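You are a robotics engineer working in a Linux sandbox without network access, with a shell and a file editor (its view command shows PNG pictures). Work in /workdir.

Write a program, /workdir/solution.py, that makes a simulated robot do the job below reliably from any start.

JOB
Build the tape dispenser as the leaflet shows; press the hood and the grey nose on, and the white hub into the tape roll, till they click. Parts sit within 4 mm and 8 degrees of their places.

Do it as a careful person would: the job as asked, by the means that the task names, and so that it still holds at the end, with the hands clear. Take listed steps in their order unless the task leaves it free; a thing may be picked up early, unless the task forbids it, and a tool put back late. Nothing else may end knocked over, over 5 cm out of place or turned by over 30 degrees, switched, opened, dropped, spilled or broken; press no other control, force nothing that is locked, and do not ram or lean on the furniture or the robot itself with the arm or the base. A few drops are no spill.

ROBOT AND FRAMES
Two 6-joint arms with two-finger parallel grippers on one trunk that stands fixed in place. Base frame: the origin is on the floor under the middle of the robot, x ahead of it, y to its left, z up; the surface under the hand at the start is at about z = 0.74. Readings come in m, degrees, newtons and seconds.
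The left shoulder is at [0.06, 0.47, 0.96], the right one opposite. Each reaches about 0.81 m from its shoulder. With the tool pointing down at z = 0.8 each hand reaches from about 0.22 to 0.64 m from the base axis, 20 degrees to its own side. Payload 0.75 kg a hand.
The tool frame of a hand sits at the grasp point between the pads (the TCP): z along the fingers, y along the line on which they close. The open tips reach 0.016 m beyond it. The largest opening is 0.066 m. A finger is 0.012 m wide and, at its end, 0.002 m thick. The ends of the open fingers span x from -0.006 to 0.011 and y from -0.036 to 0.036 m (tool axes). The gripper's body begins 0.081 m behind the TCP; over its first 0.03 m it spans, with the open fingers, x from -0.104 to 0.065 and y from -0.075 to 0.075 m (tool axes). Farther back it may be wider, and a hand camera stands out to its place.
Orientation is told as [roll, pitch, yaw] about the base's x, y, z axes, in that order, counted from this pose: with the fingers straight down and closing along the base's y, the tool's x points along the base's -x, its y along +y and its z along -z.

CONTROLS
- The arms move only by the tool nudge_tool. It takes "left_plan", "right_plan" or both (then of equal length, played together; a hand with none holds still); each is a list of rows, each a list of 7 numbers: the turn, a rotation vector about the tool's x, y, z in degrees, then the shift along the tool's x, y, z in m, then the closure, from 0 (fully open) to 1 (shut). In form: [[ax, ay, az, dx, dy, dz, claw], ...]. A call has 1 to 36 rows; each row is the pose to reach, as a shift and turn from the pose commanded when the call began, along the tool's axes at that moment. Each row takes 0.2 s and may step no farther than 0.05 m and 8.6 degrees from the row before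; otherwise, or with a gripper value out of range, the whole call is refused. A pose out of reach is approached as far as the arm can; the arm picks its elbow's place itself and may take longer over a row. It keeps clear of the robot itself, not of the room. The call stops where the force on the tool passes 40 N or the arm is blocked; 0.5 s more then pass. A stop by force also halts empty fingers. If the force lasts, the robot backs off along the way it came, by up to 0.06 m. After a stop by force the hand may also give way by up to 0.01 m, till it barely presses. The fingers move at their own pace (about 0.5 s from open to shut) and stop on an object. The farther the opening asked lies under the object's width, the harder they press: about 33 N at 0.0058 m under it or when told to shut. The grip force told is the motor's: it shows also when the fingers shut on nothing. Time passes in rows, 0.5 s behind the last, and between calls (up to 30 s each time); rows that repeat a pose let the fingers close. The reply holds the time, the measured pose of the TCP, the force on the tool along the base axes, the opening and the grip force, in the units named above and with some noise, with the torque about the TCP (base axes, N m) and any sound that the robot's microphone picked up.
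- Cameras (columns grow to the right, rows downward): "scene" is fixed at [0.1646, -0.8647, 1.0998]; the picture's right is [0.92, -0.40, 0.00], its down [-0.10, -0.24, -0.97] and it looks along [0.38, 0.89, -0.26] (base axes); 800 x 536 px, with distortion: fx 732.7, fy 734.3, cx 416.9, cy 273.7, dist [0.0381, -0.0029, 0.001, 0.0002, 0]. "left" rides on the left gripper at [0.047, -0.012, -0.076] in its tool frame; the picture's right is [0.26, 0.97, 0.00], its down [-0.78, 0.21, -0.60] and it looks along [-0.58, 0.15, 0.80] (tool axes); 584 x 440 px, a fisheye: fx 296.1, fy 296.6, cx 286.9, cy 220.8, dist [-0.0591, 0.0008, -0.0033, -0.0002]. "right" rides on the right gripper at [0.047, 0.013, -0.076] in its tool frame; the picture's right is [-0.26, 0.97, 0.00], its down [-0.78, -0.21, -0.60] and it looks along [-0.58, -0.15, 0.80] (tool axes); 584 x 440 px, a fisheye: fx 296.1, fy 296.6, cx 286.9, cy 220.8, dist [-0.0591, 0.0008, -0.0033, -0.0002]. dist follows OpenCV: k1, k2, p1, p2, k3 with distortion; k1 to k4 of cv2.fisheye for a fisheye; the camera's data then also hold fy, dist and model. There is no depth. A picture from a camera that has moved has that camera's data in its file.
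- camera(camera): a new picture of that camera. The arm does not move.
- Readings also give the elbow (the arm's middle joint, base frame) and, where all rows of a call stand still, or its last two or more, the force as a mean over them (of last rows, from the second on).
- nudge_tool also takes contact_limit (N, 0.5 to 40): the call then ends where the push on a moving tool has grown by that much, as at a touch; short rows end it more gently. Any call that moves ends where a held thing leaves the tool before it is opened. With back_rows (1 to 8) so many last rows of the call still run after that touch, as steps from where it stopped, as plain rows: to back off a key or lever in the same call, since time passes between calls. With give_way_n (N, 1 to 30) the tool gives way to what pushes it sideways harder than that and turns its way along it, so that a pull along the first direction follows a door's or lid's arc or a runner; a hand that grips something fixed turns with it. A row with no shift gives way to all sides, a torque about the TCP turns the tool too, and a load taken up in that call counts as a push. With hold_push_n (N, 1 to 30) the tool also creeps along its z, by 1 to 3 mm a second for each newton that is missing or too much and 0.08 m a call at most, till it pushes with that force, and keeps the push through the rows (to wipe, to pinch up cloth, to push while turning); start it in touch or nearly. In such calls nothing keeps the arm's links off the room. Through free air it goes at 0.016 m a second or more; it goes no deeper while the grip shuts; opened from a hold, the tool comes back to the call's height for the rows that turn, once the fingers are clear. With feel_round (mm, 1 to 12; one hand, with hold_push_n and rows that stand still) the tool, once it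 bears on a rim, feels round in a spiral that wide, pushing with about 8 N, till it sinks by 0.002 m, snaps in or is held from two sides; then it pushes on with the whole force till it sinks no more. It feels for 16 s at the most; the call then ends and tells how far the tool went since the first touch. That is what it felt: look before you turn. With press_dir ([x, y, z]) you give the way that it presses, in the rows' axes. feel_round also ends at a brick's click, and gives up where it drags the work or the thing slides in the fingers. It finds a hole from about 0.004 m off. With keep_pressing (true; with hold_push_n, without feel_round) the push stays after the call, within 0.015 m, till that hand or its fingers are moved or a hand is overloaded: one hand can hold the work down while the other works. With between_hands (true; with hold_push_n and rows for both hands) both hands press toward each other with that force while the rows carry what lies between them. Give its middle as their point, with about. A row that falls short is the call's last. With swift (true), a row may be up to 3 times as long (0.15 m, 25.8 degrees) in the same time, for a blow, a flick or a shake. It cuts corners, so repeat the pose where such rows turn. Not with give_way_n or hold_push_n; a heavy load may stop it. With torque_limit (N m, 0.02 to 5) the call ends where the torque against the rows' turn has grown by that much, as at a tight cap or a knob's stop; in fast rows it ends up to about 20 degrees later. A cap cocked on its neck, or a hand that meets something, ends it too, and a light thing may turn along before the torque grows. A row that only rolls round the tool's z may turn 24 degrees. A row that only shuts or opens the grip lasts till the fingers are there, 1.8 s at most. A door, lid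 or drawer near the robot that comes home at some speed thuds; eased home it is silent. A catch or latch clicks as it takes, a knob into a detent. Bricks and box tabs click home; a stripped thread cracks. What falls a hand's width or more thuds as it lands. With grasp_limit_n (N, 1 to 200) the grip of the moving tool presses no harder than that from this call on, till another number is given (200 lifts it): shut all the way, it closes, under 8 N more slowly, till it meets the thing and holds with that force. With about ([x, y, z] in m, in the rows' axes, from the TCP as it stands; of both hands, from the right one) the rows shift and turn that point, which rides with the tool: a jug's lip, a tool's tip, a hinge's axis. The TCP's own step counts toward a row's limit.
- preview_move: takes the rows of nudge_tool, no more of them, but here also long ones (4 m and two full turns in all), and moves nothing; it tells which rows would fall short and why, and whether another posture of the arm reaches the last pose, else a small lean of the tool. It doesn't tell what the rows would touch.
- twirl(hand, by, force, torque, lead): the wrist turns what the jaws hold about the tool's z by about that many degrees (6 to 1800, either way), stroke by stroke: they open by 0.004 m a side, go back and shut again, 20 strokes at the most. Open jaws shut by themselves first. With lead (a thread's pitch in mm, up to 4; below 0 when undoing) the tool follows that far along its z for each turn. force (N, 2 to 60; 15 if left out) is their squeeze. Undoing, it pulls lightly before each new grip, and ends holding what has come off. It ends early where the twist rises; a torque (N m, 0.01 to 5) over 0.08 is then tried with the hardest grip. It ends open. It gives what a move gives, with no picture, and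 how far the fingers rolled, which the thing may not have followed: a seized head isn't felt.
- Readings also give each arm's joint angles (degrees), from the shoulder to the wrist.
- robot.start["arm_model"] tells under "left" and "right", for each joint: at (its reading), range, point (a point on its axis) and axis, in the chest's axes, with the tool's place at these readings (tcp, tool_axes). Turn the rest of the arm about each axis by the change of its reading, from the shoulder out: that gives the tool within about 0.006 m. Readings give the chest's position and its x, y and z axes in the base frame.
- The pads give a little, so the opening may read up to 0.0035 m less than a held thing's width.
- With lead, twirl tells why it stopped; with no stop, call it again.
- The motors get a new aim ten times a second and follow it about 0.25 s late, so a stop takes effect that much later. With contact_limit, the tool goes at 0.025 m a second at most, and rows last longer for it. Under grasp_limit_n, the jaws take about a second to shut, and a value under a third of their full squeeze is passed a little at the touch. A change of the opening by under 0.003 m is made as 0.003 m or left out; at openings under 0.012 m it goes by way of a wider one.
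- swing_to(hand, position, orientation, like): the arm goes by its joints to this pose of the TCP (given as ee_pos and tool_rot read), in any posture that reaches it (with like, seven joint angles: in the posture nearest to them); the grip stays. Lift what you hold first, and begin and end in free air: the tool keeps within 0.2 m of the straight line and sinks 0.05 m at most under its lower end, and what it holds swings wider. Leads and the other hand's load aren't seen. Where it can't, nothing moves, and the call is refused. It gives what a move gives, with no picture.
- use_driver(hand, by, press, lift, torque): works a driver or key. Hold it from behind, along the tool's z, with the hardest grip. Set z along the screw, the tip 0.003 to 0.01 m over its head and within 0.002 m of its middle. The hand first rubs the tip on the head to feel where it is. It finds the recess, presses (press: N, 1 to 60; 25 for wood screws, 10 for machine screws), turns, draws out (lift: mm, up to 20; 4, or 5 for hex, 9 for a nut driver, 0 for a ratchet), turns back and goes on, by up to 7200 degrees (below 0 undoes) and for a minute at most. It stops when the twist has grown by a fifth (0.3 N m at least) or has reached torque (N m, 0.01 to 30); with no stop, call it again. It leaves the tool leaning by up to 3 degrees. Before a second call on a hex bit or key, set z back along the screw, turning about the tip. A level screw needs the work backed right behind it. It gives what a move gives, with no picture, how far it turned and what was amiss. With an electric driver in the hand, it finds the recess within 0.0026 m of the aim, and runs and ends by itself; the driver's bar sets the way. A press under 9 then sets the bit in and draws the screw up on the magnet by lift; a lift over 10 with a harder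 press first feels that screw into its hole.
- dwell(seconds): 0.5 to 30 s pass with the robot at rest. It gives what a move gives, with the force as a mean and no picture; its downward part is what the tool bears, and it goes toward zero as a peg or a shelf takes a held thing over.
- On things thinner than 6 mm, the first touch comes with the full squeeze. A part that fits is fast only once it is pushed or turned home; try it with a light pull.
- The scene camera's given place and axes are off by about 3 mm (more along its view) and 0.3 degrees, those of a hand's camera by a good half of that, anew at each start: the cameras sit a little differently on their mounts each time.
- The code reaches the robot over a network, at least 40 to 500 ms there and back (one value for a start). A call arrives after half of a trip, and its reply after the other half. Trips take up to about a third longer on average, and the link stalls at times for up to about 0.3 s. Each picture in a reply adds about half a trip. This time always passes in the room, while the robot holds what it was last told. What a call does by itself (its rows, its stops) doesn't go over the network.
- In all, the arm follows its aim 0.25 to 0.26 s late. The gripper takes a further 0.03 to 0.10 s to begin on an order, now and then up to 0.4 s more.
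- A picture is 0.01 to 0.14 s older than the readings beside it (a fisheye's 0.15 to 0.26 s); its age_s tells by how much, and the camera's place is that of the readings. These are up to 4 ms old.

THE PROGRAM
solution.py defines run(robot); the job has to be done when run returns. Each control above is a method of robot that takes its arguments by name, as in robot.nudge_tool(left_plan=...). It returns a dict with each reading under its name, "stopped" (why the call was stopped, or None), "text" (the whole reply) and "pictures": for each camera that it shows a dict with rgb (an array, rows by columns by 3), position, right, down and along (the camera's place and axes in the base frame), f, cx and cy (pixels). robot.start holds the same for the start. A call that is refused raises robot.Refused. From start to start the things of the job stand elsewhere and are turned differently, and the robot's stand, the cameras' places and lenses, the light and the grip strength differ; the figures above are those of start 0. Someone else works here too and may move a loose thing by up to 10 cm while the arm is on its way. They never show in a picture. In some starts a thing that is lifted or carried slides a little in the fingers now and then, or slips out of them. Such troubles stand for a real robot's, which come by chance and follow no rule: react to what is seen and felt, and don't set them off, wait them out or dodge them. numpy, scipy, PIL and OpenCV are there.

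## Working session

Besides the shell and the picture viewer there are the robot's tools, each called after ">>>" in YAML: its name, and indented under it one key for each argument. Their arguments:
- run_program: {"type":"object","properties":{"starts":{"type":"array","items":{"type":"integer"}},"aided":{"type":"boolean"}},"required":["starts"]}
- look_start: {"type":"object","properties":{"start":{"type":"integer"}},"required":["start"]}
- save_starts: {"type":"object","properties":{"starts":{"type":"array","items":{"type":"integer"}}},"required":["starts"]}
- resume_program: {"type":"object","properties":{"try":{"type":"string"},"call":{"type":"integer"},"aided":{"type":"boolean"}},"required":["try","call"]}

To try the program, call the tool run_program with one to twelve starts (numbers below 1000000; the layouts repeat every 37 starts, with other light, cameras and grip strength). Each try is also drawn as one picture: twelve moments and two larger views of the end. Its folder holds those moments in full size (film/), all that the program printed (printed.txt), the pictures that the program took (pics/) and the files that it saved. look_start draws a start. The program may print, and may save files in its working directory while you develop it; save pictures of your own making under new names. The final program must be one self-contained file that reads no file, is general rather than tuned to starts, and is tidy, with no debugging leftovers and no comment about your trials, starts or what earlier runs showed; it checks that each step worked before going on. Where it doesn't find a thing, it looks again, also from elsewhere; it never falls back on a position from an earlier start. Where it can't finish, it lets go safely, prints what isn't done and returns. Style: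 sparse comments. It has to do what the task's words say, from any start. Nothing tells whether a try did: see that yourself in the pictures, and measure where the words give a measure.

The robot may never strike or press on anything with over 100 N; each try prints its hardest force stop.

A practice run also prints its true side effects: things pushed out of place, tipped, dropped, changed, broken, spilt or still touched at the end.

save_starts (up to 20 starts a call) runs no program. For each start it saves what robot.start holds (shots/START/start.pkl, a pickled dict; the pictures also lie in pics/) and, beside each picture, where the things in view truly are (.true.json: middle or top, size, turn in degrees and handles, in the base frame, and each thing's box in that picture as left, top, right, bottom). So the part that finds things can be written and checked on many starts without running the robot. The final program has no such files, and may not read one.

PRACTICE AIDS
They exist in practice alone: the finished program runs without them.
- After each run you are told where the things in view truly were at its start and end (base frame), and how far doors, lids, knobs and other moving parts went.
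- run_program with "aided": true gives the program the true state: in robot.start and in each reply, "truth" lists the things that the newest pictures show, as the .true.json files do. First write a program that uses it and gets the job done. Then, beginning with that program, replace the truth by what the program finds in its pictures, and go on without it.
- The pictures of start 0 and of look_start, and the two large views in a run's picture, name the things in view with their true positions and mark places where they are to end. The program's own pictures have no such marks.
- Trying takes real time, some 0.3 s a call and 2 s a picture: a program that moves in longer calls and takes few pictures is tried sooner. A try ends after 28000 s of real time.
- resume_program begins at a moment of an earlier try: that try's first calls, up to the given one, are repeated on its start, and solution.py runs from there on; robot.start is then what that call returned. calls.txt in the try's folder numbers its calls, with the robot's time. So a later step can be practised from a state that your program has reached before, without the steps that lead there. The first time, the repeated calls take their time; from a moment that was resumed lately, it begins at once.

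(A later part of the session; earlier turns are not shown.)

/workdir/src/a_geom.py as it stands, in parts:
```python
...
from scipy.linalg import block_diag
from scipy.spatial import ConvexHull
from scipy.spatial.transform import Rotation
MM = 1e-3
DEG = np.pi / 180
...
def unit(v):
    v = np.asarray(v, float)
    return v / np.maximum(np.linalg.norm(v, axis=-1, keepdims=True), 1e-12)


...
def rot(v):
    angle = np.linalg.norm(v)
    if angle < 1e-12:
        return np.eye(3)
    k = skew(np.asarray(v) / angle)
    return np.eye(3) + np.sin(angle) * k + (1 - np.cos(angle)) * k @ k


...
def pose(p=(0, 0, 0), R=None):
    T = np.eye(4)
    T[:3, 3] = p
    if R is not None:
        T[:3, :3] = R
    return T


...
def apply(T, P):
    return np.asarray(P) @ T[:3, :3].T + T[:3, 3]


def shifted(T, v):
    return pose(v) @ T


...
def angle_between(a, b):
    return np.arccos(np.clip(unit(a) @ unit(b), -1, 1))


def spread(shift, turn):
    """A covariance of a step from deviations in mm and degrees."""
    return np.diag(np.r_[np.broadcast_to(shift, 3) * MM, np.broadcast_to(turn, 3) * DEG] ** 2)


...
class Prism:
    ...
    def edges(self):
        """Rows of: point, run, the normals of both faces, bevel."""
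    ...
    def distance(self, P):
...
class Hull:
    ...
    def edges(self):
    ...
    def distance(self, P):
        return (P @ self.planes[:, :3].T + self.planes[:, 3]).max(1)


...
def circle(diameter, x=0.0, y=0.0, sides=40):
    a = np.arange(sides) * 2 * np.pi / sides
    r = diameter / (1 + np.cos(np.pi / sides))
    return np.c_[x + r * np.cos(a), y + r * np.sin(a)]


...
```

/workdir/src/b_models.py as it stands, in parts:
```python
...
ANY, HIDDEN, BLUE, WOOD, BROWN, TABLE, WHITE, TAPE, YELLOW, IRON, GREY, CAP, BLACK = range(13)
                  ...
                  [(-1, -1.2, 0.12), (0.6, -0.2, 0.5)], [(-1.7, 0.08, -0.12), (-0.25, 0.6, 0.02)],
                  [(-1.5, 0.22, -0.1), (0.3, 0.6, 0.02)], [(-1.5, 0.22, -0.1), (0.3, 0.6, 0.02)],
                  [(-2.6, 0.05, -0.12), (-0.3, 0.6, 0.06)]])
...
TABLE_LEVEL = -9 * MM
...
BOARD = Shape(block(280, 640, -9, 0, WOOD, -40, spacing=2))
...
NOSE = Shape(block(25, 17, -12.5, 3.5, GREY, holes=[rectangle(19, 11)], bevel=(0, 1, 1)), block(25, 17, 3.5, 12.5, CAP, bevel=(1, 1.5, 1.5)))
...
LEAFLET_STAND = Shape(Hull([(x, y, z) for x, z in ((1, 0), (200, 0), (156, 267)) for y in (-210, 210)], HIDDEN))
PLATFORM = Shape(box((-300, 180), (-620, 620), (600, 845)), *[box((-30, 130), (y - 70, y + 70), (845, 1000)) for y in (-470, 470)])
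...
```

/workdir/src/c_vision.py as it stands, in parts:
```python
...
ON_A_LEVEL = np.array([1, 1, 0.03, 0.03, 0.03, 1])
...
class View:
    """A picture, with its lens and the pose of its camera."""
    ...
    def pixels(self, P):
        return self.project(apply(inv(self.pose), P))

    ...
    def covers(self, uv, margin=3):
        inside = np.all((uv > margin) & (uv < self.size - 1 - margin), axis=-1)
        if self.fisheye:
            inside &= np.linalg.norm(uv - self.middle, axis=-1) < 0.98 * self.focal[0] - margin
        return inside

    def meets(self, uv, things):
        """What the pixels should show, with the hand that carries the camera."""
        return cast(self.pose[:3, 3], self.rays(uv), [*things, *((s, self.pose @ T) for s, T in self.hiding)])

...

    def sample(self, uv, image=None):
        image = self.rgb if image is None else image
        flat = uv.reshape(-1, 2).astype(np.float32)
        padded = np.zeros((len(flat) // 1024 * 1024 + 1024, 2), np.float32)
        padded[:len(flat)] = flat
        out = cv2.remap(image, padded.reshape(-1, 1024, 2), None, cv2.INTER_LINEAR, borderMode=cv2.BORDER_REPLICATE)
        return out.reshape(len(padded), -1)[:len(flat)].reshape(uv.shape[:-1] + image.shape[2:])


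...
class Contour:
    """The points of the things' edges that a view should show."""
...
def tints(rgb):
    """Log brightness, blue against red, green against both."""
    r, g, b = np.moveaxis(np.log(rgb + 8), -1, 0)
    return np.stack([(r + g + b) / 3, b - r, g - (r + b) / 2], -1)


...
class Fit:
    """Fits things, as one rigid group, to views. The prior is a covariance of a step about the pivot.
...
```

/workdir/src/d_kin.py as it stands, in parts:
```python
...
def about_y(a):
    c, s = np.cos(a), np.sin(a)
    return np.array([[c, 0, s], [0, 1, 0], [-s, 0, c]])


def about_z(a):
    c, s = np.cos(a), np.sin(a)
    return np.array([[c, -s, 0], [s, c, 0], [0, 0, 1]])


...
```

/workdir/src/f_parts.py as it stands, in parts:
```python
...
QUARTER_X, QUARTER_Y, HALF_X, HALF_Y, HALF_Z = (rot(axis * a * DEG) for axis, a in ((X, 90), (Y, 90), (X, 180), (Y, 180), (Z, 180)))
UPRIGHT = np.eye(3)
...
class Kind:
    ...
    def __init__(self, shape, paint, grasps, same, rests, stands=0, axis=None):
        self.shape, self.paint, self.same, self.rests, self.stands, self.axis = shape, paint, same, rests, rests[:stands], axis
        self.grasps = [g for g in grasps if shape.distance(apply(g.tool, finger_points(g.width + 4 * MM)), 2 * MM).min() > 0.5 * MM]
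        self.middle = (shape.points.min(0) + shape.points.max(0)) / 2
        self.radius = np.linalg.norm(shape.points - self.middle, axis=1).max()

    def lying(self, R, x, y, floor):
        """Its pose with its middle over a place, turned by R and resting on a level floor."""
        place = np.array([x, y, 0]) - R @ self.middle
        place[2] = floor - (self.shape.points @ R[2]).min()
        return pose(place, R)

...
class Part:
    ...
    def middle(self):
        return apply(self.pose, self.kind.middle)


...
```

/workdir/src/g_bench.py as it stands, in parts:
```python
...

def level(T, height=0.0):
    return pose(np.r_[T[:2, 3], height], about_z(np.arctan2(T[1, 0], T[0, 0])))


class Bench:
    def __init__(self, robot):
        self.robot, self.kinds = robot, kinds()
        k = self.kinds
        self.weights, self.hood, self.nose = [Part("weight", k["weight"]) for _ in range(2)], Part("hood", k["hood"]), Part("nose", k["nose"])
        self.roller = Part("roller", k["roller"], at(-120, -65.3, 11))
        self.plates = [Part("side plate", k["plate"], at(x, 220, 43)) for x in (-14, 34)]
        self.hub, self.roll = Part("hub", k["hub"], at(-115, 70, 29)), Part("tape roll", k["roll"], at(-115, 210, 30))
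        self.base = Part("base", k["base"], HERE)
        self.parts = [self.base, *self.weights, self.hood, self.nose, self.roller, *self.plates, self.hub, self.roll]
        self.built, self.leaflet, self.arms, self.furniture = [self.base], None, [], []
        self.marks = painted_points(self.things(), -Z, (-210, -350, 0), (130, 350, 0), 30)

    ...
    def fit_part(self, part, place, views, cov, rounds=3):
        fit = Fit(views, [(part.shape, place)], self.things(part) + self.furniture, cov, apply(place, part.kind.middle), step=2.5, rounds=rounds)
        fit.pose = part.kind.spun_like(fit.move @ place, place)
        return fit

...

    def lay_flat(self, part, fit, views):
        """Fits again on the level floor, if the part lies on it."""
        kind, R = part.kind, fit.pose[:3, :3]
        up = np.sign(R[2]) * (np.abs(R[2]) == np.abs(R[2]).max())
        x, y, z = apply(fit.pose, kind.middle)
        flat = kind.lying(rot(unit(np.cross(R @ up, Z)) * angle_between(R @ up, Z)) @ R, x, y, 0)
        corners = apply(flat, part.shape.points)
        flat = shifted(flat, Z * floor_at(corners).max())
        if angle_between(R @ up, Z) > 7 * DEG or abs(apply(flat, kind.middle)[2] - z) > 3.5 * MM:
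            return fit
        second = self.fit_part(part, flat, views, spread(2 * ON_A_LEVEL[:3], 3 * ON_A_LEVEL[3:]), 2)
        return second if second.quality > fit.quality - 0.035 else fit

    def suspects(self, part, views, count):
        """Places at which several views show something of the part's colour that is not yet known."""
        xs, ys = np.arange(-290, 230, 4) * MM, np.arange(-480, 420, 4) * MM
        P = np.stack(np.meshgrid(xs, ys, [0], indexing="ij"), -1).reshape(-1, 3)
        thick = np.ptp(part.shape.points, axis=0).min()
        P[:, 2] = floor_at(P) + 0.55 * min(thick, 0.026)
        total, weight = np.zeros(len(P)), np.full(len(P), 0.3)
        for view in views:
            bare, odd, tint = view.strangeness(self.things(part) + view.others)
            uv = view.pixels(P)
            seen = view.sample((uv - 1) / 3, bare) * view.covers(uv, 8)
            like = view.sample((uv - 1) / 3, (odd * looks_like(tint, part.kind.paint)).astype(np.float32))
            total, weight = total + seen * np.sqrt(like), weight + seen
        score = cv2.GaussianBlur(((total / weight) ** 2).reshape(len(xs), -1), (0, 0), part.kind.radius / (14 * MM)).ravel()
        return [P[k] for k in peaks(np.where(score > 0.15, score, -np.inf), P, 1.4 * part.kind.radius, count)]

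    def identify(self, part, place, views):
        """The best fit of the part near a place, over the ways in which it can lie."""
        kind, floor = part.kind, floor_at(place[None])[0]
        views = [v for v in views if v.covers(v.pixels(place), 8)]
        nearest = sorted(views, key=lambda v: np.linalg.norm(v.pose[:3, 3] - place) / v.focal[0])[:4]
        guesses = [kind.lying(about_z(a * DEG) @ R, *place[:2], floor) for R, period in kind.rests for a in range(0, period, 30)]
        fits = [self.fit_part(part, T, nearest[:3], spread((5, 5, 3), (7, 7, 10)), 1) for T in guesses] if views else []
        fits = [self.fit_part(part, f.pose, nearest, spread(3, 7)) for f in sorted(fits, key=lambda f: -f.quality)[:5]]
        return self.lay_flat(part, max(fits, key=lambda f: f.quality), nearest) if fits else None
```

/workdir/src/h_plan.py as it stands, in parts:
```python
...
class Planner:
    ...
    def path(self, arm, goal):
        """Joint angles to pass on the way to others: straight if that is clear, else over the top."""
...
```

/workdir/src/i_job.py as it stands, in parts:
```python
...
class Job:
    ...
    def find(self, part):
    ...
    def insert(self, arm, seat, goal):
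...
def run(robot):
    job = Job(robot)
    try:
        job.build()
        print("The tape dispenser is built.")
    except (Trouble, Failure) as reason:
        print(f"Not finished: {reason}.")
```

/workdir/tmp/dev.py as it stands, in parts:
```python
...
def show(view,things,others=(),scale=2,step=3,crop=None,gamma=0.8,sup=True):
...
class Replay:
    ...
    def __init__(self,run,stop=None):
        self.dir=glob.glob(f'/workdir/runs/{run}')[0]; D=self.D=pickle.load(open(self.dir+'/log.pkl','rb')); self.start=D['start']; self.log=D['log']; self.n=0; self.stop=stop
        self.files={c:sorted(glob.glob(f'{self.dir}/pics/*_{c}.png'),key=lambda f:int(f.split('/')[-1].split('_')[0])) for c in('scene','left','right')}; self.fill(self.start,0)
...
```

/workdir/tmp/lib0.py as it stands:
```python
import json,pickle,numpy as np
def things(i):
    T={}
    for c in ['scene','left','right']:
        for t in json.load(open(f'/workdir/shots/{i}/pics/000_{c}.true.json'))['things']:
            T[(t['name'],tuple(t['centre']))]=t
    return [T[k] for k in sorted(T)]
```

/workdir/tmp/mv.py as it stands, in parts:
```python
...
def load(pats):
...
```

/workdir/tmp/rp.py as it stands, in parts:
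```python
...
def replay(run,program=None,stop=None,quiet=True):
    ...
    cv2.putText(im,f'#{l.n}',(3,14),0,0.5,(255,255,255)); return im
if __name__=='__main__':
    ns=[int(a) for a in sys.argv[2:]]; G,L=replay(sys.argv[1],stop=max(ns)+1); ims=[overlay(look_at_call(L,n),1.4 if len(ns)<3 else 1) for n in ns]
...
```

```bash
cd /workdir/tmp && cat > grab.py <<'EOF'
"""grab.py RUN: replays and stores every hand view (pose, things) in runs/RUN/looks.pkl for offline work"""
from rp import *
def grab(run,stop=None):
    G,L=replay(run,stop=stop); names={id(G[k]):k for k in G if isinstance(G[k],G['Shape'])}; names.update({id(f):f'FINGERS[{i}]' for i,f in enumerate(G['FINGERS'])})
    enc=lambda th:[(names[id(s)],T) for s,T in th]
    out=[dict(n=l.n,side=l.arm.side,pose=l.view.pose,balance=l.view.balance,hiding=enc(l.view.hiding),things=enc(l.things),others=enc(l.others),located=l.view.located,
        pic=dict(f=l.view.focal[0],fy=l.view.focal[1],cx=l.view.middle[0],cy=l.view.middle[1],dist=l.view.dist,model='fisheye',right=X,down=Y,along=Z,position=X,rgb=l.view.rgb.astype(np.uint8))) for l in L]
    pickle.dump(out,open(glob.glob(f'../runs/{run}')[0]+'/looks.pkl','wb'))
def views(run):
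    out=[]
    for d in pickle.load(open(glob.glob(f'/workdir/runs/{run}')[0]+'/looks.pkl','rb')):
        dec=lambda th:[(eval(s),T) for s,T in th]; v=View(d['pic']); v.pose,v.balance,v.hiding,v.things,v.others,v.located,v.n,v.side=d['pose'],d['balance'],dec(d['hiding']),dec(d['things']),dec(d['others']),d['located'],d['n'],d['side']; out.append(v)
    return out
def crop(v,P,half,size=200,things=None,others=(),gamma=0.8):
    uv=v.pixels(P); h=half*v.focal[0]/np.linalg.norm(v.pose[:3,3]-P); s=size/(2*h)
    A=np.array([[s,0,size/2-s*uv[0]],[0,s,size/2-s*uv[1]]]); im=cv2.warpAffine((255*(v.rgb[...,::-1]/255.)**gamma).astype(np.uint8),A,(size,size),flags=cv2.INTER_CUBIC)
    if things:
        c=Contour(v,things,others,2)
        if c.count:
            off,mer=c.find(3); sup=(mer*np.exp(-0.5*off**2/(c.noise[:,None]**2+0.09))).max(1)
            for p,k in zip(c.uv,sup): cv2.circle(im,tuple(int(t) for t in (A@np.r_[p,1])*16),14,(0,255,0) if k>0.3 else (0,0,255),-1,cv2.LINE_AA,4)
    cv2.putText(im,f'#{getattr(v,"n","")}',(2,12),0,0.4,(255,255,0)); return im
def sheet(ims,w,f='o.png'):
    ims=list(ims)+[ims[0]*0]*(-len(ims)%w); cv2.imwrite(f,np.vstack([np.hstack(ims[i:i+w]) for i in range(0,len(ims),w)]))
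if __name__=='__main__':
    grab(sys.argv[1],int(sys.argv[2]) if len(sys.argv)>2 else None)
EOF
(python3 grab.py 013_start30 & python3 grab.py 013_start4 & wait; python3 grab.py 013_start10); cat > s1.py <<'EOF'
from grab import *
ims=[];ims2=[]
for run,lo,hi in(('013_start30',150,228),('013_start4',100,145)):
    for v in views(run):
        if lo<=v.n<=hi:
            T=[T for s,T in v.things if s is NOSE]+[v.pose@T for s,T in v.hiding if s is NOSE]
            if T and np.linalg.norm(T[0][:3,3]-v.pose[:3,3])<0.17:
                v.hiding=v.hiding[:2]; ims.append(crop(v,T[0][:3,3],0.026,170))
sheet(ims[:32],8)
EOF
python3 s1.py
```

```text
(no output)
```

View /workdir/tmp/o.png

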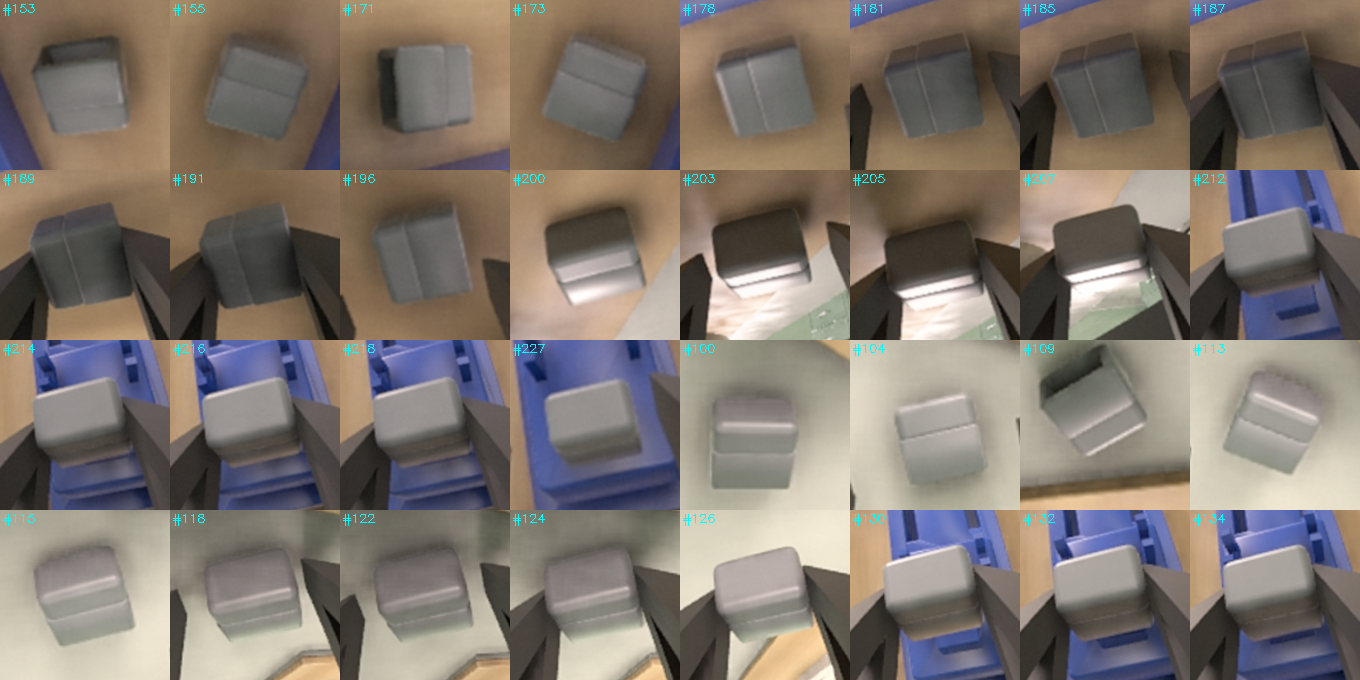

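```bash
cd /workdir/tmp && cat > s2.py <<'EOF'
from grab import *
b=Bench(None); ims=[]
for run,ns,ref in(('013_start30',(153,171,173,181,203),181),('013_start4',(100,104,109,113,118),118)):
    V=views(run); r=[v for v in V if v.n==ref][0]; T=[T for s,T in r.things if s is NOSE][0]
    V=[v for v in V if v.n in ns and v.n<200]; oth=[t for t in r.things if t[0] is not NOSE]
    f=Fit(V,[(NOSE,T)],oth,spread(1,2),T[:3,3],2.5); T=f.move@T; print(f.quality,T[:3,3]*1e3,T[2,:3])
    for v in V: ims.append(crop(v,T[:3,3],0.023,290,[(NOSE,T)],oth))
sheet(ims,5)
EOF
python3 s2.py
```

```text
0.41870242328296237 [-59.94 -32.31   7.7 ] [-0.02  1.    0.  ]
0.5723952629193273 [  -5.11 -359.24   -1.05] [-0.01  0.99  0.11]
```

View /workdir/tmp/o.png

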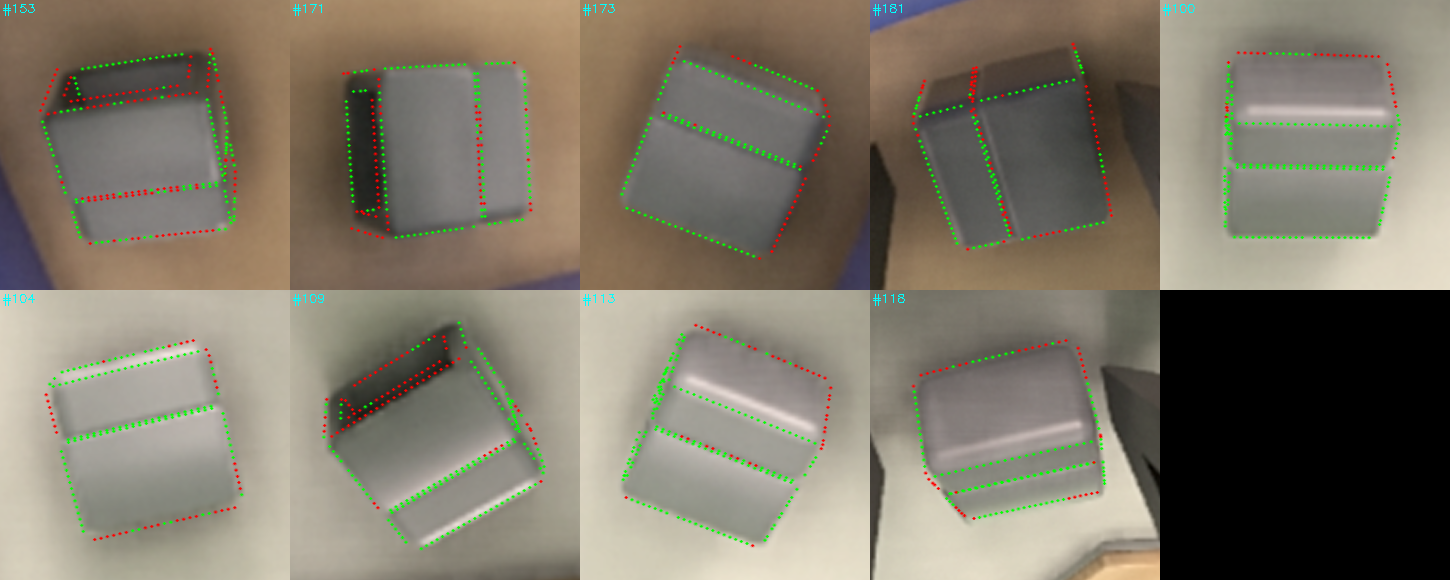

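```bash
cd /workdir/tmp && python3 - <<'EOF'
from lib0 import things
import numpy as np
own=('iron','hood','nose','side plate','roller','tape hub','tape roll','dispenser')
for i in range(37):
    T=things(i); b=np.array([t for t in T if t['name']=='dispenser base'][0]['centre']); b[2]=0.749
    O=[t for t in T if not any(k in t['name'] for k in own)]; o=f'{i:2d} {b[0]:.2f},{b[1]:.2f}'
    L=[t for t in T if t['name']=='tape dispenser leaflet']; 
    if L: o+=' leaf %s'%((np.array(L[0]['centre'])-b)[:2]*1e3).round()
    for sg in(-1,1):
        S=sorted([t for t in O if (t['centre'][1]-b[1])*sg>0],key=lambda t:abs(t['centre'][1]-b[1])-max(t['size'][:2])/2)
        for t in S[:1]+[t for t in S if 'leaflet' in t['name']][:1]: o+=f" | {t['name'][:16]} {((np.array(t['centre'])-b)*1e3).round().astype(int)} {(np.array(t['size'])*1e3).round().astype(int)}"
    print(o)
EOF
python3 - <<'EOF'
import sys; sys.path.insert(0,'/workdir/tmp'); import os; os.chdir('/workdir/tmp')
from grab import *
V=views('013_start10'); sheet([cv2.resize(v.rgb[...,::-1].astype(np.uint8),None,fx=0.8,fy=0.8) for v in V if v.n<6 or 112<v.n<118][2:5],3)
EOF
```

```text
 0 0.55,-0.07
 1 0.50,0.08
 2 0.55,-0.07
 3 0.50,0.03 leaf [279.  87.]
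 4 0.45,0.08 leaf [284.  53.]
 5 0.50,-0.02
 6 0.50,0.03
 7 0.50,0.03
 8 0.50,-0.02
 9 0.55,-0.02
10 0.45,-0.02 leaf [270. -68.]
11 0.50,0.03 leaf [251.  48.]
12 0.45,0.03 leaf [286. -54.]
13 0.50,-0.02
14 0.45,0.08 leaf [272. -17.] | bright steel tab [ 125 -461   15] [10  1 26]
15 0.50,0.03 leaf [277. -38.] | bright steel tab [ 125 -461   15] [10  1 26]
16 0.55,0.03
17 0.45,0.03
18 0.55,0.03
19 0.50,-0.02
20 0.55,-0.07
21 0.50,0.03
22 0.50,0.03
23 0.55,0.08
24 0.55,-0.02
25 0.50,-0.02
26 0.55,-0.02
27 0.50,0.03 leaf [254. -81.]
28 0.45,-0.07 leaf [290.  -9.]
29 0.55,0.03
30 0.45,-0.02 leaf [234.  35.]
31 0.45,0.03 leaf [283.  68.]
32 0.50,0.08
33 0.50,-0.02 leaf [271. 130.]
34 0.50,-0.07
35 0.50,-0.02
36 0.55,-0.02
```

View /workdir/tmp/o.png

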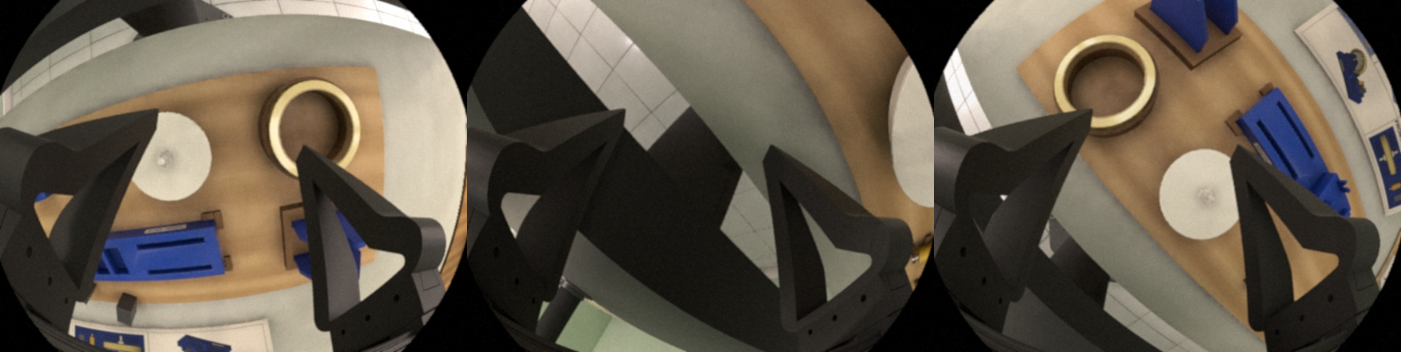

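```bash
cd /workdir/tmp && python3 - <<'EOF'
from grab import *
V=views('013_start10'); ims=[]
for v in V:
    if v.side=='right' and (5<v.n<12 or 118<v.n<124 or 144<v.n<150):
        im=np.ascontiguousarray(v.rgb[...,::-1].astype(np.uint8)); u=v.pixels(np.array([13,-376,-1])*MM); cv2.circle(im,tuple(int(t) for t in u),22,(0,0,255)); cv2.putText(im,f'{v.n} {v.located}',(5,20),0,0.6,(255,255,255)); ims.append(cv2.resize(im,None,fx=0.8,fy=0.8))
sheet(ims[:6],3)
EOF
```

```text
(no output)
```

View /workdir/tmp/o.png

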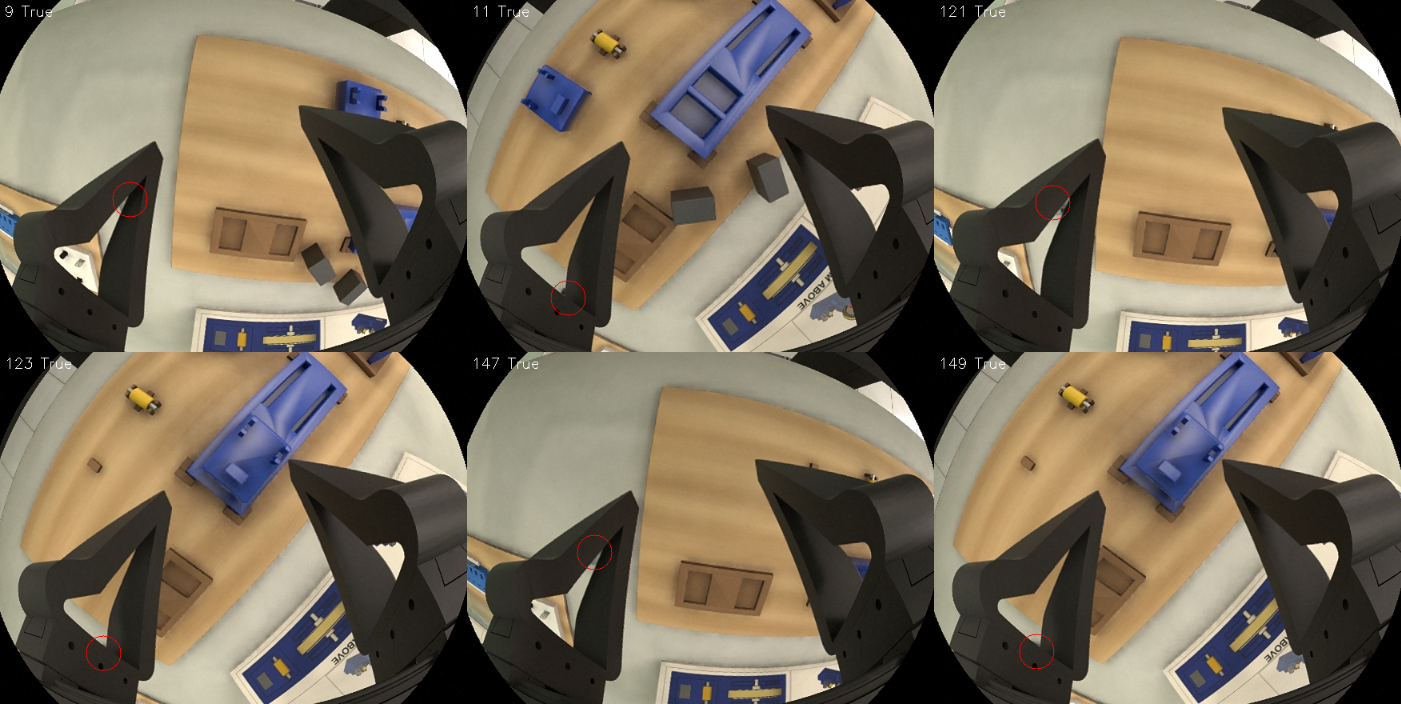

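```bash
cd /workdir && python3 - <<'EOF'
f='/workdir/src/c_vision.py'; s=open(f).read()
s=s.replace('''    def sample(self, uv, image=None):''','''    def unrest(self, place, radius, things):
        """How much the colour varies, round a place, within each face that the things should show."""
        grid = np.mgrid[-1:1:36j, -1:1:36j].reshape(2, -1).T
        uv = self.pixels(place) + grid[np.hypot(*grid.T) < 1] * radius * self.focal[0] / np.linalg.norm(place - self.pose[:3, 3])
        uv = uv[self.covers(uv)]
        _, normal, paint, _ = self.meets(uv, things)
        face = np.unique(np.c_[paint, np.rint(1.5 * normal)].astype(int), axis=0, return_inverse=True)[1].ravel()
        tint = tints(self.sample(uv)) / (0.15, 0.1, 0.06)
        usual = np.array([np.median(tint[face == k], 0) for k in range(face.max() + 1)])
        off = ((tint - usual[face]) ** 2).sum(1)
        return (off / (1 + off))[paint > HIDDEN].sum() / len(grid)

    def sample(self, uv, image=None):''')
open(f,'w').write(s)

f='/workdir/src/g_bench.py'; s=open(f).read()
a=s.index("    def identify(")
s=s[:a]+'''    def identify(self, part, place, views):
        """The best fit of the part near a place, over the ways in which it can lie. None if the views don't show the place."""
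        kind, things = part.kind, self.things(part) + self.furniture
        views = [v for v in views if v.covers(v.pixels(place), 8) and v.meets(v.pixels(place[None]), v.others)[2][0] == ANY]
        views = sorted(views, key=lambda v: np.linalg.norm(v.pose[:3, 3] - place) / v.focal[0])[:4]
        if not views:
            return None

        def unrest(*more):
            return sum(v.unrest(place, 1.25 * kind.radius, [*more, *things]) for v in views)

        def best(guesses, cov, rounds, count):
            fits = [self.fit_part(part, T, views, cov, rounds) for T in guesses]
            for fit in fits:
                fit.gain = 1 - unrest((part.shape, fit.pose)) / bare
                fit.score = fit.quality + fit.gain - min(0.3, 30 * max(0, abs(hover_height(part.shape, fit.pose)) - 1.5 * MM))
            return sorted(fits, key=lambda f: -f.score)[:count]

        bare = unrest() + 1e-6
        guesses = [resting(kind, lean @ about_z(a * DEG) @ R, place) for R, period in kind.rests for a in range(0, period, 30)
                   for lean in leans_at(place, kind.radius)]
        fits = best(guesses, spread((5, 5, 2), (5, 5, 10)), 1, 5)
        fits = best([f.pose for f in fits], spread(3, 6), 3, 1)
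        x, y, _ = apply(fits[0].pose, kind.middle)
        turned = [resting(kind, fits[0].pose[:3, :3] @ R, np.array([x, y, 0])) for R in kind.lookalikes]
        fit = max(fits + best(turned, spread(2.5, 5), 3, 1), key=lambda f: f.score)
        flat = self.lay_flat(part, fit, views)
        flat.gain, flat.score = fit.gain, fit.score
        return flat


'''
s=s.replace('''def level(T''','''def hover_height(shape, T):
    """How far the shape is above the board and the table."""
    P = apply(T, np.vstack([shape.points, shape.edges[::2, :3]]))
    return np.minimum(BOARD.solids[0].distance(P), P[:, 2] - TABLE_LEVEL).min()


def resting(kind, R, place):
    T = kind.lying(R, *place[:2], 0)
    for _ in range(3):
        T = shifted(T, -Z * hover_height(kind.shape, T))
    return T


def leans_at(place, radius):
    """The turns by which a thing may lean at a place, as it lies over the board's edge."""
    beyond = np.abs(place[:2] - (-0.04, 0)) - (0.14, 0.32)
    k = beyond.argmax()
    outward = np.eye(3)[k] * np.sign(place[k])
    return [UPRIGHT] + [rot(np.cross(Z, outward) * np.arcsin(min(0.45, 7.5 * MM / radius)))] * int(-6 * MM < beyond[k] < radius)


def level(T''')
s=s.replace('''        xs, ys = np.arange(-290, 230, 4) * MM, np.arange(-480, 420, 4) * MM
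        P = np.stack(np.meshgrid(xs, ys, [0], indexing="ij"), -1).reshape(-1, 3)
        thick''','''        P, rows = self.floor_grid(4)
        thick''').replace("reshape(len(xs), -1)","reshape(rows, -1)")
s=s.replace('''    def suspects(self''','''    def floor_grid(self, step):
        """Places on the table, so many mm apart, and the number of their rows."""
        xs, ys = np.arange(max(-290, self.table_edge / MM), 200, step) * MM, np.arange(-450, 420, step) * MM
        return np.stack(np.meshgrid(xs, ys, [0], indexing="ij"), -1).reshape(-1, 3), len(xs)

    def suspects(self''')
s=s.replace("        self.marks = painted","        self.table_edge = -0.25\n        self.marks = painted")
open(f,'w').write(s)

f='/workdir/src/f_parts.py'; s=open(f).read()
s=s.replace('''        self.grasps = [g for''','''        self.lookalikes = [UPRIGHT, QUARTER_X, QUARTER_Y, rot(Z * 90 * DEG), HALF_X, HALF_Y, QUARTER_Y.T]
        self.grasps = [g for''')
open(f,'w').write(s)

f='/workdir/src/b_models.py'; s=open(f).read()
s=s.replace("[(-1.5, 0.22, -0.1), (0.3, 0.6, 0.02)], [(-1.5, 0.22, -0.1), (0.3, 0.6, 0.02)],","[(-1.9, 0.12, -0.1), (0.4, 0.6, 0.03)], [(-1.5, 0.12, -0.1), (0.4, 0.6, 0.03)],")
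open(f,'w').write(s)
EOF
cd tmp && cat > t5.py <<'EOF'
from grab import *
from lib0 import things
def truth(i,key):
    T=things(i); c0=np.r_[[t for t in T if t['name']=='dispenser base'][0]['centre'][:2],0.749]
    return [(np.array(t['centre'])-c0,t) for t in T if key in t['name']],c0
def err(part,f,i,key):
    m=apply(f.pose,part.kind.middle); c,t=min(truth(i,key)[0],key=lambda t:np.linalg.norm(t[0]-m)); e=(m-c)*1e3
    tilt=np.degrees(np.arccos(f.pose[2,2])); ax=f.pose[:3,0] 
    yaw=(np.degrees(np.arctan2(ax[1],ax[0]))-t['yaw']-90+90)%180-90
    sock=(np.degrees(np.arctan2(f.pose[1,2],f.pose[0,2]))-t['yaw']+180)%360-180
    return f"q{f.quality:.2f} g{f.gain:.2f} s{f.score:.2f} "+(f"e{e.round(1)} t{tilt:.0f}/{t['tilt']} y{yaw:.0f}"+f" k{sock:.0f}"*(key=='nose') if np.linalg.norm(e)<15 else f'@{(m*1e3).round()[:2]}')
def bench_for(v,i):
    b=Bench(None); b.furniture=[t for t in v.others if t[0] in(LEAFLET_STAND,PLATFORM)]; b.table_edge=0.24-truth(i,'x')[1][0]; return b
if __name__=='__main__':
  for run,ns,key in(('013_start30',(153,155),'nose'),('013_start30',(171,173),'nose'),('013_start30',(155,),'nose'),('013_start30',(173,),'nose'),('013_start4',(100,104),'nose'),('013_start4',(109,113),'nose'),('013_start4',(104,),'nose'),('013_start30',(88,90),'iron'),('013_start30',(63,),'iron')):
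    i=int(run.split('start')[1])%37; V=[v for v in views(run) if v.n in ns]; b=bench_for(V[0],i); part=b.nose if key=='nose' else b.weights[0]
    c=truth(i,key)[0][0][0]; t0=time.time(); f=b.identify(part,c+np.array([3,-3,0])*MM,V); print(run,ns,f and err(part,f,i,key),'%.1fs'%(time.time()-t0),flush=True)
  for run in('013_start30','013_start4','013_start10'):
    i=int(run.split('start')[1])%37; V=[v for v in views(run) if 2<v.n<12]; b=bench_for(V[-1],i)
    for part,key in((b.hood,'hood'),(b.weights[0],'iron'),(b.weights[1],'iron'),(b.nose,'nose')):
        t0=time.time(); F=[f for f in (b.identify(part,p,V) for p in b.suspects(part,V,3)) if f]; print(i,key,' | '.join(err(part,f,i,key) for f in F),'%.1fs'%(time.time()-t0),flush=True)
        if F: part.pose=max(F,key=lambda f:f.score).pose
EOF
python3 t5.py
```

```text
013_start30 (153, 155) q0.40 g0.44 s0.85 e[ 0.1 -0.2  0.5] t90/90 y-81 k-81 1.3s
013_start30 (171, 173) q0.47 g0.38 s0.85 e[-0.1 -0.5 -0.6] t91/90 y9 k-171 1.1s
013_start30 (155,) q0.54 g0.49 s1.03 e[ 0.1 -0.8 -0.8] t90/90 y9 k9 0.6s
013_start30 (173,) q0.61 g0.42 s1.00 e[-0.3 -0.8 -2. ] t90/90 y9 k9 0.7s
013_start4 (100, 104) q0.65 g0.31 s0.94 e[-0.9 -2.4 -0.2] t84/90 y0 k0 1.0s
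013_start4 (109, 113) q0.61 g0.27 s0.83 e[-0.5 -2.7 -1. ] t82/90 y1 k1 0.9s
013_start4 (104,) q0.66 g0.28 s0.89 e[ 0.4 -4.6 -0.2] t103/90 y1 k1 0.5s
013_start30 (88, 90) q0.70 g0.50 s1.20 e[ 0.7 -0.7 -0.7] t15/17 y1 0.9s
013_start30 (63,) None 0.0s
30 hood q0.67 g0.38 s1.05 e[-0.4 -0.5 -0. ] t0/0 y0 | q0.05 g-0.01 s0.04 @[-42. -34.] | q0.06 g-0.23 s-0.18 @[111. 145.] 3.5s
30 iron q0.79 g0.49 s1.32 e[0.3 0.1 0. ] t180/0 y0 | q0.27 g0.18 s0.42 @[-49. -35.] | q0.74 g0.42 s1.16 e[-1.7 -0.4  2.1] t165/17 y0 2.2s
30 iron q0.27 g0.18 s0.42 @[-49. -35.] | q0.74 g0.42 s1.16 e[-1.7 -0.4  2.1] t165/17 y0 | q0.14 g-0.04 s0.10 @[-114.  236.] 1.8s
30 nose q0.53 g0.44 s0.99 e[-0.2 -0.4  0.5] t90/90 y9 k-171 | q0.40 g0.13 s0.54 @[   5. -331.] | q0.25 g0.15 s0.40 @[ -73. -321.] 2.9s
4 hood q0.80 g0.18 s0.96 e[-0.2  0.4 -1.6] t1/0 y0 | q0.04 g0.10 s0.16 @[ 98. 135.] | q0.04 g0.01 s0.05 @[ 94. -95.] 3.7s
4 iron q0.83 g0.57 s1.41 e[0.3 0.  0. ] t180/0 y1 | q0.85 g0.53 s1.39 e[ 0.4 -0.   0. ] t180/0 y-0 | q0.31 g0.30 s0.62 @[  -5. -344.] 2.3s
4 iron q0.85 g0.53 s1.39 e[ 0.4 -0.   0. ] t180/0 y-0 | q0.31 g0.30 s0.62 @[  -5. -344.] | q0.11 g-0.08 s0.03 @[-94. 225.] 1.8s
4 nose q0.71 g0.33 s1.04 e[-0.2  0.7  2.3] t85/90 y-3 k-3 | q0.29 g0.49 s0.78 @[ 189. -428.] | q0.26 g0.27 s0.51 @[  -7. -327.] 2.3s
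10 hood q0.39 g0.33 s0.72 e[-0.2  0.4  1.6] t5/0 y1 | q0.02 g-0.02 s0.00 @[  60. -131.] | q0.04 g-0.03 s0.01 @[110. -68.] 4.8s
10 iron q0.77 g0.55 s1.34 e[0.  0.1 0. ] t180/0 y-0 | q0.88 g0.51 s1.40 e[ 0.2 -0.1  0. ] t180/0 y-0 | q0.12 g0.01 s0.17 @[-120.  231.] 2.7s
10 iron q0.77 g0.56 s1.36 e[0.  0.1 0. ] t180/0 y-0 | q0.12 g0.01 s0.17 @[-120.  231.] | q0.29 g0.09 s0.31 @[-87.  51.] 2.8s
10 nose q0.39 g0.04 s0.43 @[103. -47.] | q0.21 g0.14 s0.35 @[-142.  231.] | q0.18 g-0.00 s0.15 @[ 97. -94.] 6.0s
```

```bash
cd /workdir && python3 - <<'EOF'
f='/workdir/src/g_bench.py'; s=open(f).read()
s=s.replace('''def level(T''','''def seam_clarity(T, views):
    """How plainly the views show the line between the nose's cap and its socket, from 0 to 1."""
    z, along = np.arange(-1.5, 8.6, 0.25), np.linspace(-0.7, 0.7, 11)[:, None]
    total, weights = 0.0, 0.3
    for view, out in itertools.product(views, (X, -X, Y, -Y)):
        P = apply(T, ((out + along * np.cross(Z, out)) * (12.5, 8.5, 0) + z[:, None, None] * Z) * MM)
        uv, sight = view.pixels(P), view.pose[:3, 3] - P[20, 5]
        facing = unit(sight) @ T[:3, :3] @ out
        if facing > 0.3 and view.covers(uv).all() and (view.meets(uv[20], [])[2] == ANY).all():
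            profile = tints(view.sample(uv))[..., 0].mean(1)
            ripple = np.abs(profile - gaussian_filter1d(profile, 4))[14:27].max()
            weight = facing * min(1.0, view.focal[0] / np.linalg.norm(sight) / 2000) ** 2
            total, weights = total + weight * ripple ** 2 / (ripple ** 2 + 0.02 ** 2), weights + weight
    return total / weights


def level(T''')
s=s.replace('''            return sorted(fits, key=lambda f: -f.score)[:count]''','''                fit.score += 0.5 * seam_clarity(fit.pose, views) if part is self.nose else 0
            return sorted(fits, key=lambda f: -f.score)[:count]''')
a=s.index("    def lay_flat("); b=s.index("    def floor_grid(")
s=s[:a]+'''    def lay_flat(self, part, fit, views):
        """Fits again on the level floor, if the part lies on it."""
        kind, R, middle = part.kind, fit.pose[:3, :3], apply(fit.pose, part.kind.middle)
        up = R @ (np.sign(R[2]) * (np.abs(R[2]) == np.abs(R[2]).max()))
        flat = resting(kind, rot(unit(np.cross(up, Z)) * angle_between(up, Z)) @ R, middle)
        may_lean = len(leans_at(middle, kind.radius)) > 1
        if angle_between(up, Z) > (7 if may_lean else 14) * DEG or abs(apply(flat, kind.middle)[2] - middle[2]) > 4 * MM:
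            return fit
        second = self.fit_part(part, flat, views, spread(2 * ON_A_LEVEL[:3], 3 * ON_A_LEVEL[3:]), 2)
        return second if second.quality > fit.quality - (0.035 if may_lean else 0.12) else fit

'''+s[b:]
open(f,'w').write(s)
f='/workdir/src/a_geom.py'; s=open(f).read()
s=s.replace("from scipy.spatial import ConvexHull","from scipy.ndimage import gaussian_filter1d\nfrom scipy.spatial import ConvexHull")
open(f,'w').write(s)
EOF
cd tmp; python3 t5.py | grep -v iron | cut -c1-110; cat > t6.py <<'EOF'
from t5 import *
for run,ns in(('013_start30',(153,155,171,173,178,181)),('013_start4',(100,104,109,113,115))):
    V=views(run); r=[v for v in V if v.n==ns[-1]][0]; T=[T for s,T in r.things if s is NOSE][0]
    for v in V:
        if v.n in ns: print(v.n,[round(seam_clarity(T@pose(R=about_y(a*np.pi/2)),[v]),2) for a in range(4)])
EOF
python3 t6.py
```

```text
013_start30 (153, 155) q0.38 g0.42 s1.12 e[-0.2  0.2  0.6] t90/90 y10 k10 1.2s
013_start30 (171, 173) q0.39 g0.36 s1.18 e[-0.1 -0.1  0.5] t90/90 y9 k9 1.1s
013_start30 (155,) q0.49 g0.49 s1.35 e[-0.2 -0.3  0.5] t90/90 y9 k9 0.6s
013_start30 (173,) q0.61 g0.42 s1.35 e[-0.3 -0.8 -2. ] t90/90 y9 k9 0.7s
013_start4 (100, 104) q0.65 g0.31 s1.33 e[-0.9 -2.4 -0.2] t84/90 y0 k0 1.0s
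013_start4 (109, 113) q0.46 g0.27 s1.23 e[-0.9 -2.9  0.5] t90/90 y-0 k-0 1.2s
013_start4 (104,) q0.66 g0.28 s1.26 e[ 0.4 -4.6 -0.2] t103/90 y1 k1 0.6s
013_start30 (88, 90) q0.70 g0.50 s1.20 e[ 0.7 -0.7 -0.7] t15/17 y1 0.9s
013_start30 (63,) None 0.0s
30 hood q0.67 g0.38 s1.05 e[-0.4 -0.5 -0. ] t0/0 y0 | q0.06 g-0.01 s0.04 @[-40. -34.] | q0.06 g-0.23 s-0.18 @[
30 nose q0.56 g0.41 s1.20 e[-0.2 -0.2  0.5] t90/90 y9 k9 | q0.42 g0.08 s0.73 @[   9. -330.] | q0.26 g0.09 s0.6
4 hood q0.80 g0.18 s0.96 e[-0.2  0.4 -1.6] t1/0 y0 | q0.04 g0.10 s0.16 @[ 98. 135.] | q0.04 g0.01 s0.05 @[ 94.
4 nose q0.65 g0.33 s1.07 e[ 0.  -1.6  0.5] t90/90 y-2 k-2 | q0.23 g0.50 s0.83 @[ 188. -426.] | q0.26 g0.27 s0.
10 hood q0.35 g0.33 s0.72 e[-0.5 -0.1  0. ] t0/0 y1 | q0.02 g-0.02 s0.00 @[  60. -131.] | q0.04 g-0.03 s0.01 @
10 nose q0.39 g0.05 s0.71 @[103. -53.] | q0.16 g0.16 s0.48 @[-138.  226.] | q0.18 g-0.00 s0.32 @[ 97. -94.] 6.
153 [np.float64(0.3), np.float64(0.05), np.float64(0.06), np.float64(0.05)]
155 [np.float64(0.66), np.float64(0.01), np.float64(0.03), np.float64(0.03)]
171 [np.float64(0.43), np.float64(0.14), np.float64(0.08), np.float64(0.14)]
173 [np.float64(0.7), np.float64(0.03), np.float64(0.05), np.float64(0.02)]
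178 [np.float64(0.71), np.float64(0.01), np.float64(0.04), np.float64(0.03)]
181 [np.float64(0.77), np.float64(0.08), np.float64(0.11), np.float64(0.04)]
100 [np.float64(0.59), np.float64(0.04), np.float64(0.05), np.float64(0.01)]
104 [np.float64(0.74), np.float64(0.07), np.float64(0.07), np.float64(0.1)]
109 [np.float64(0.72), np.float64(0.17), np.float64(0.08), np.float64(0.12)]
113 [np.float64(0.66), np.float64(0.12), np.float64(0.04), np.float64(0.06)]
115 [np.float64(0.55), np.float64(0.02), np.float64(0.04), np.float64(0.08)]
```

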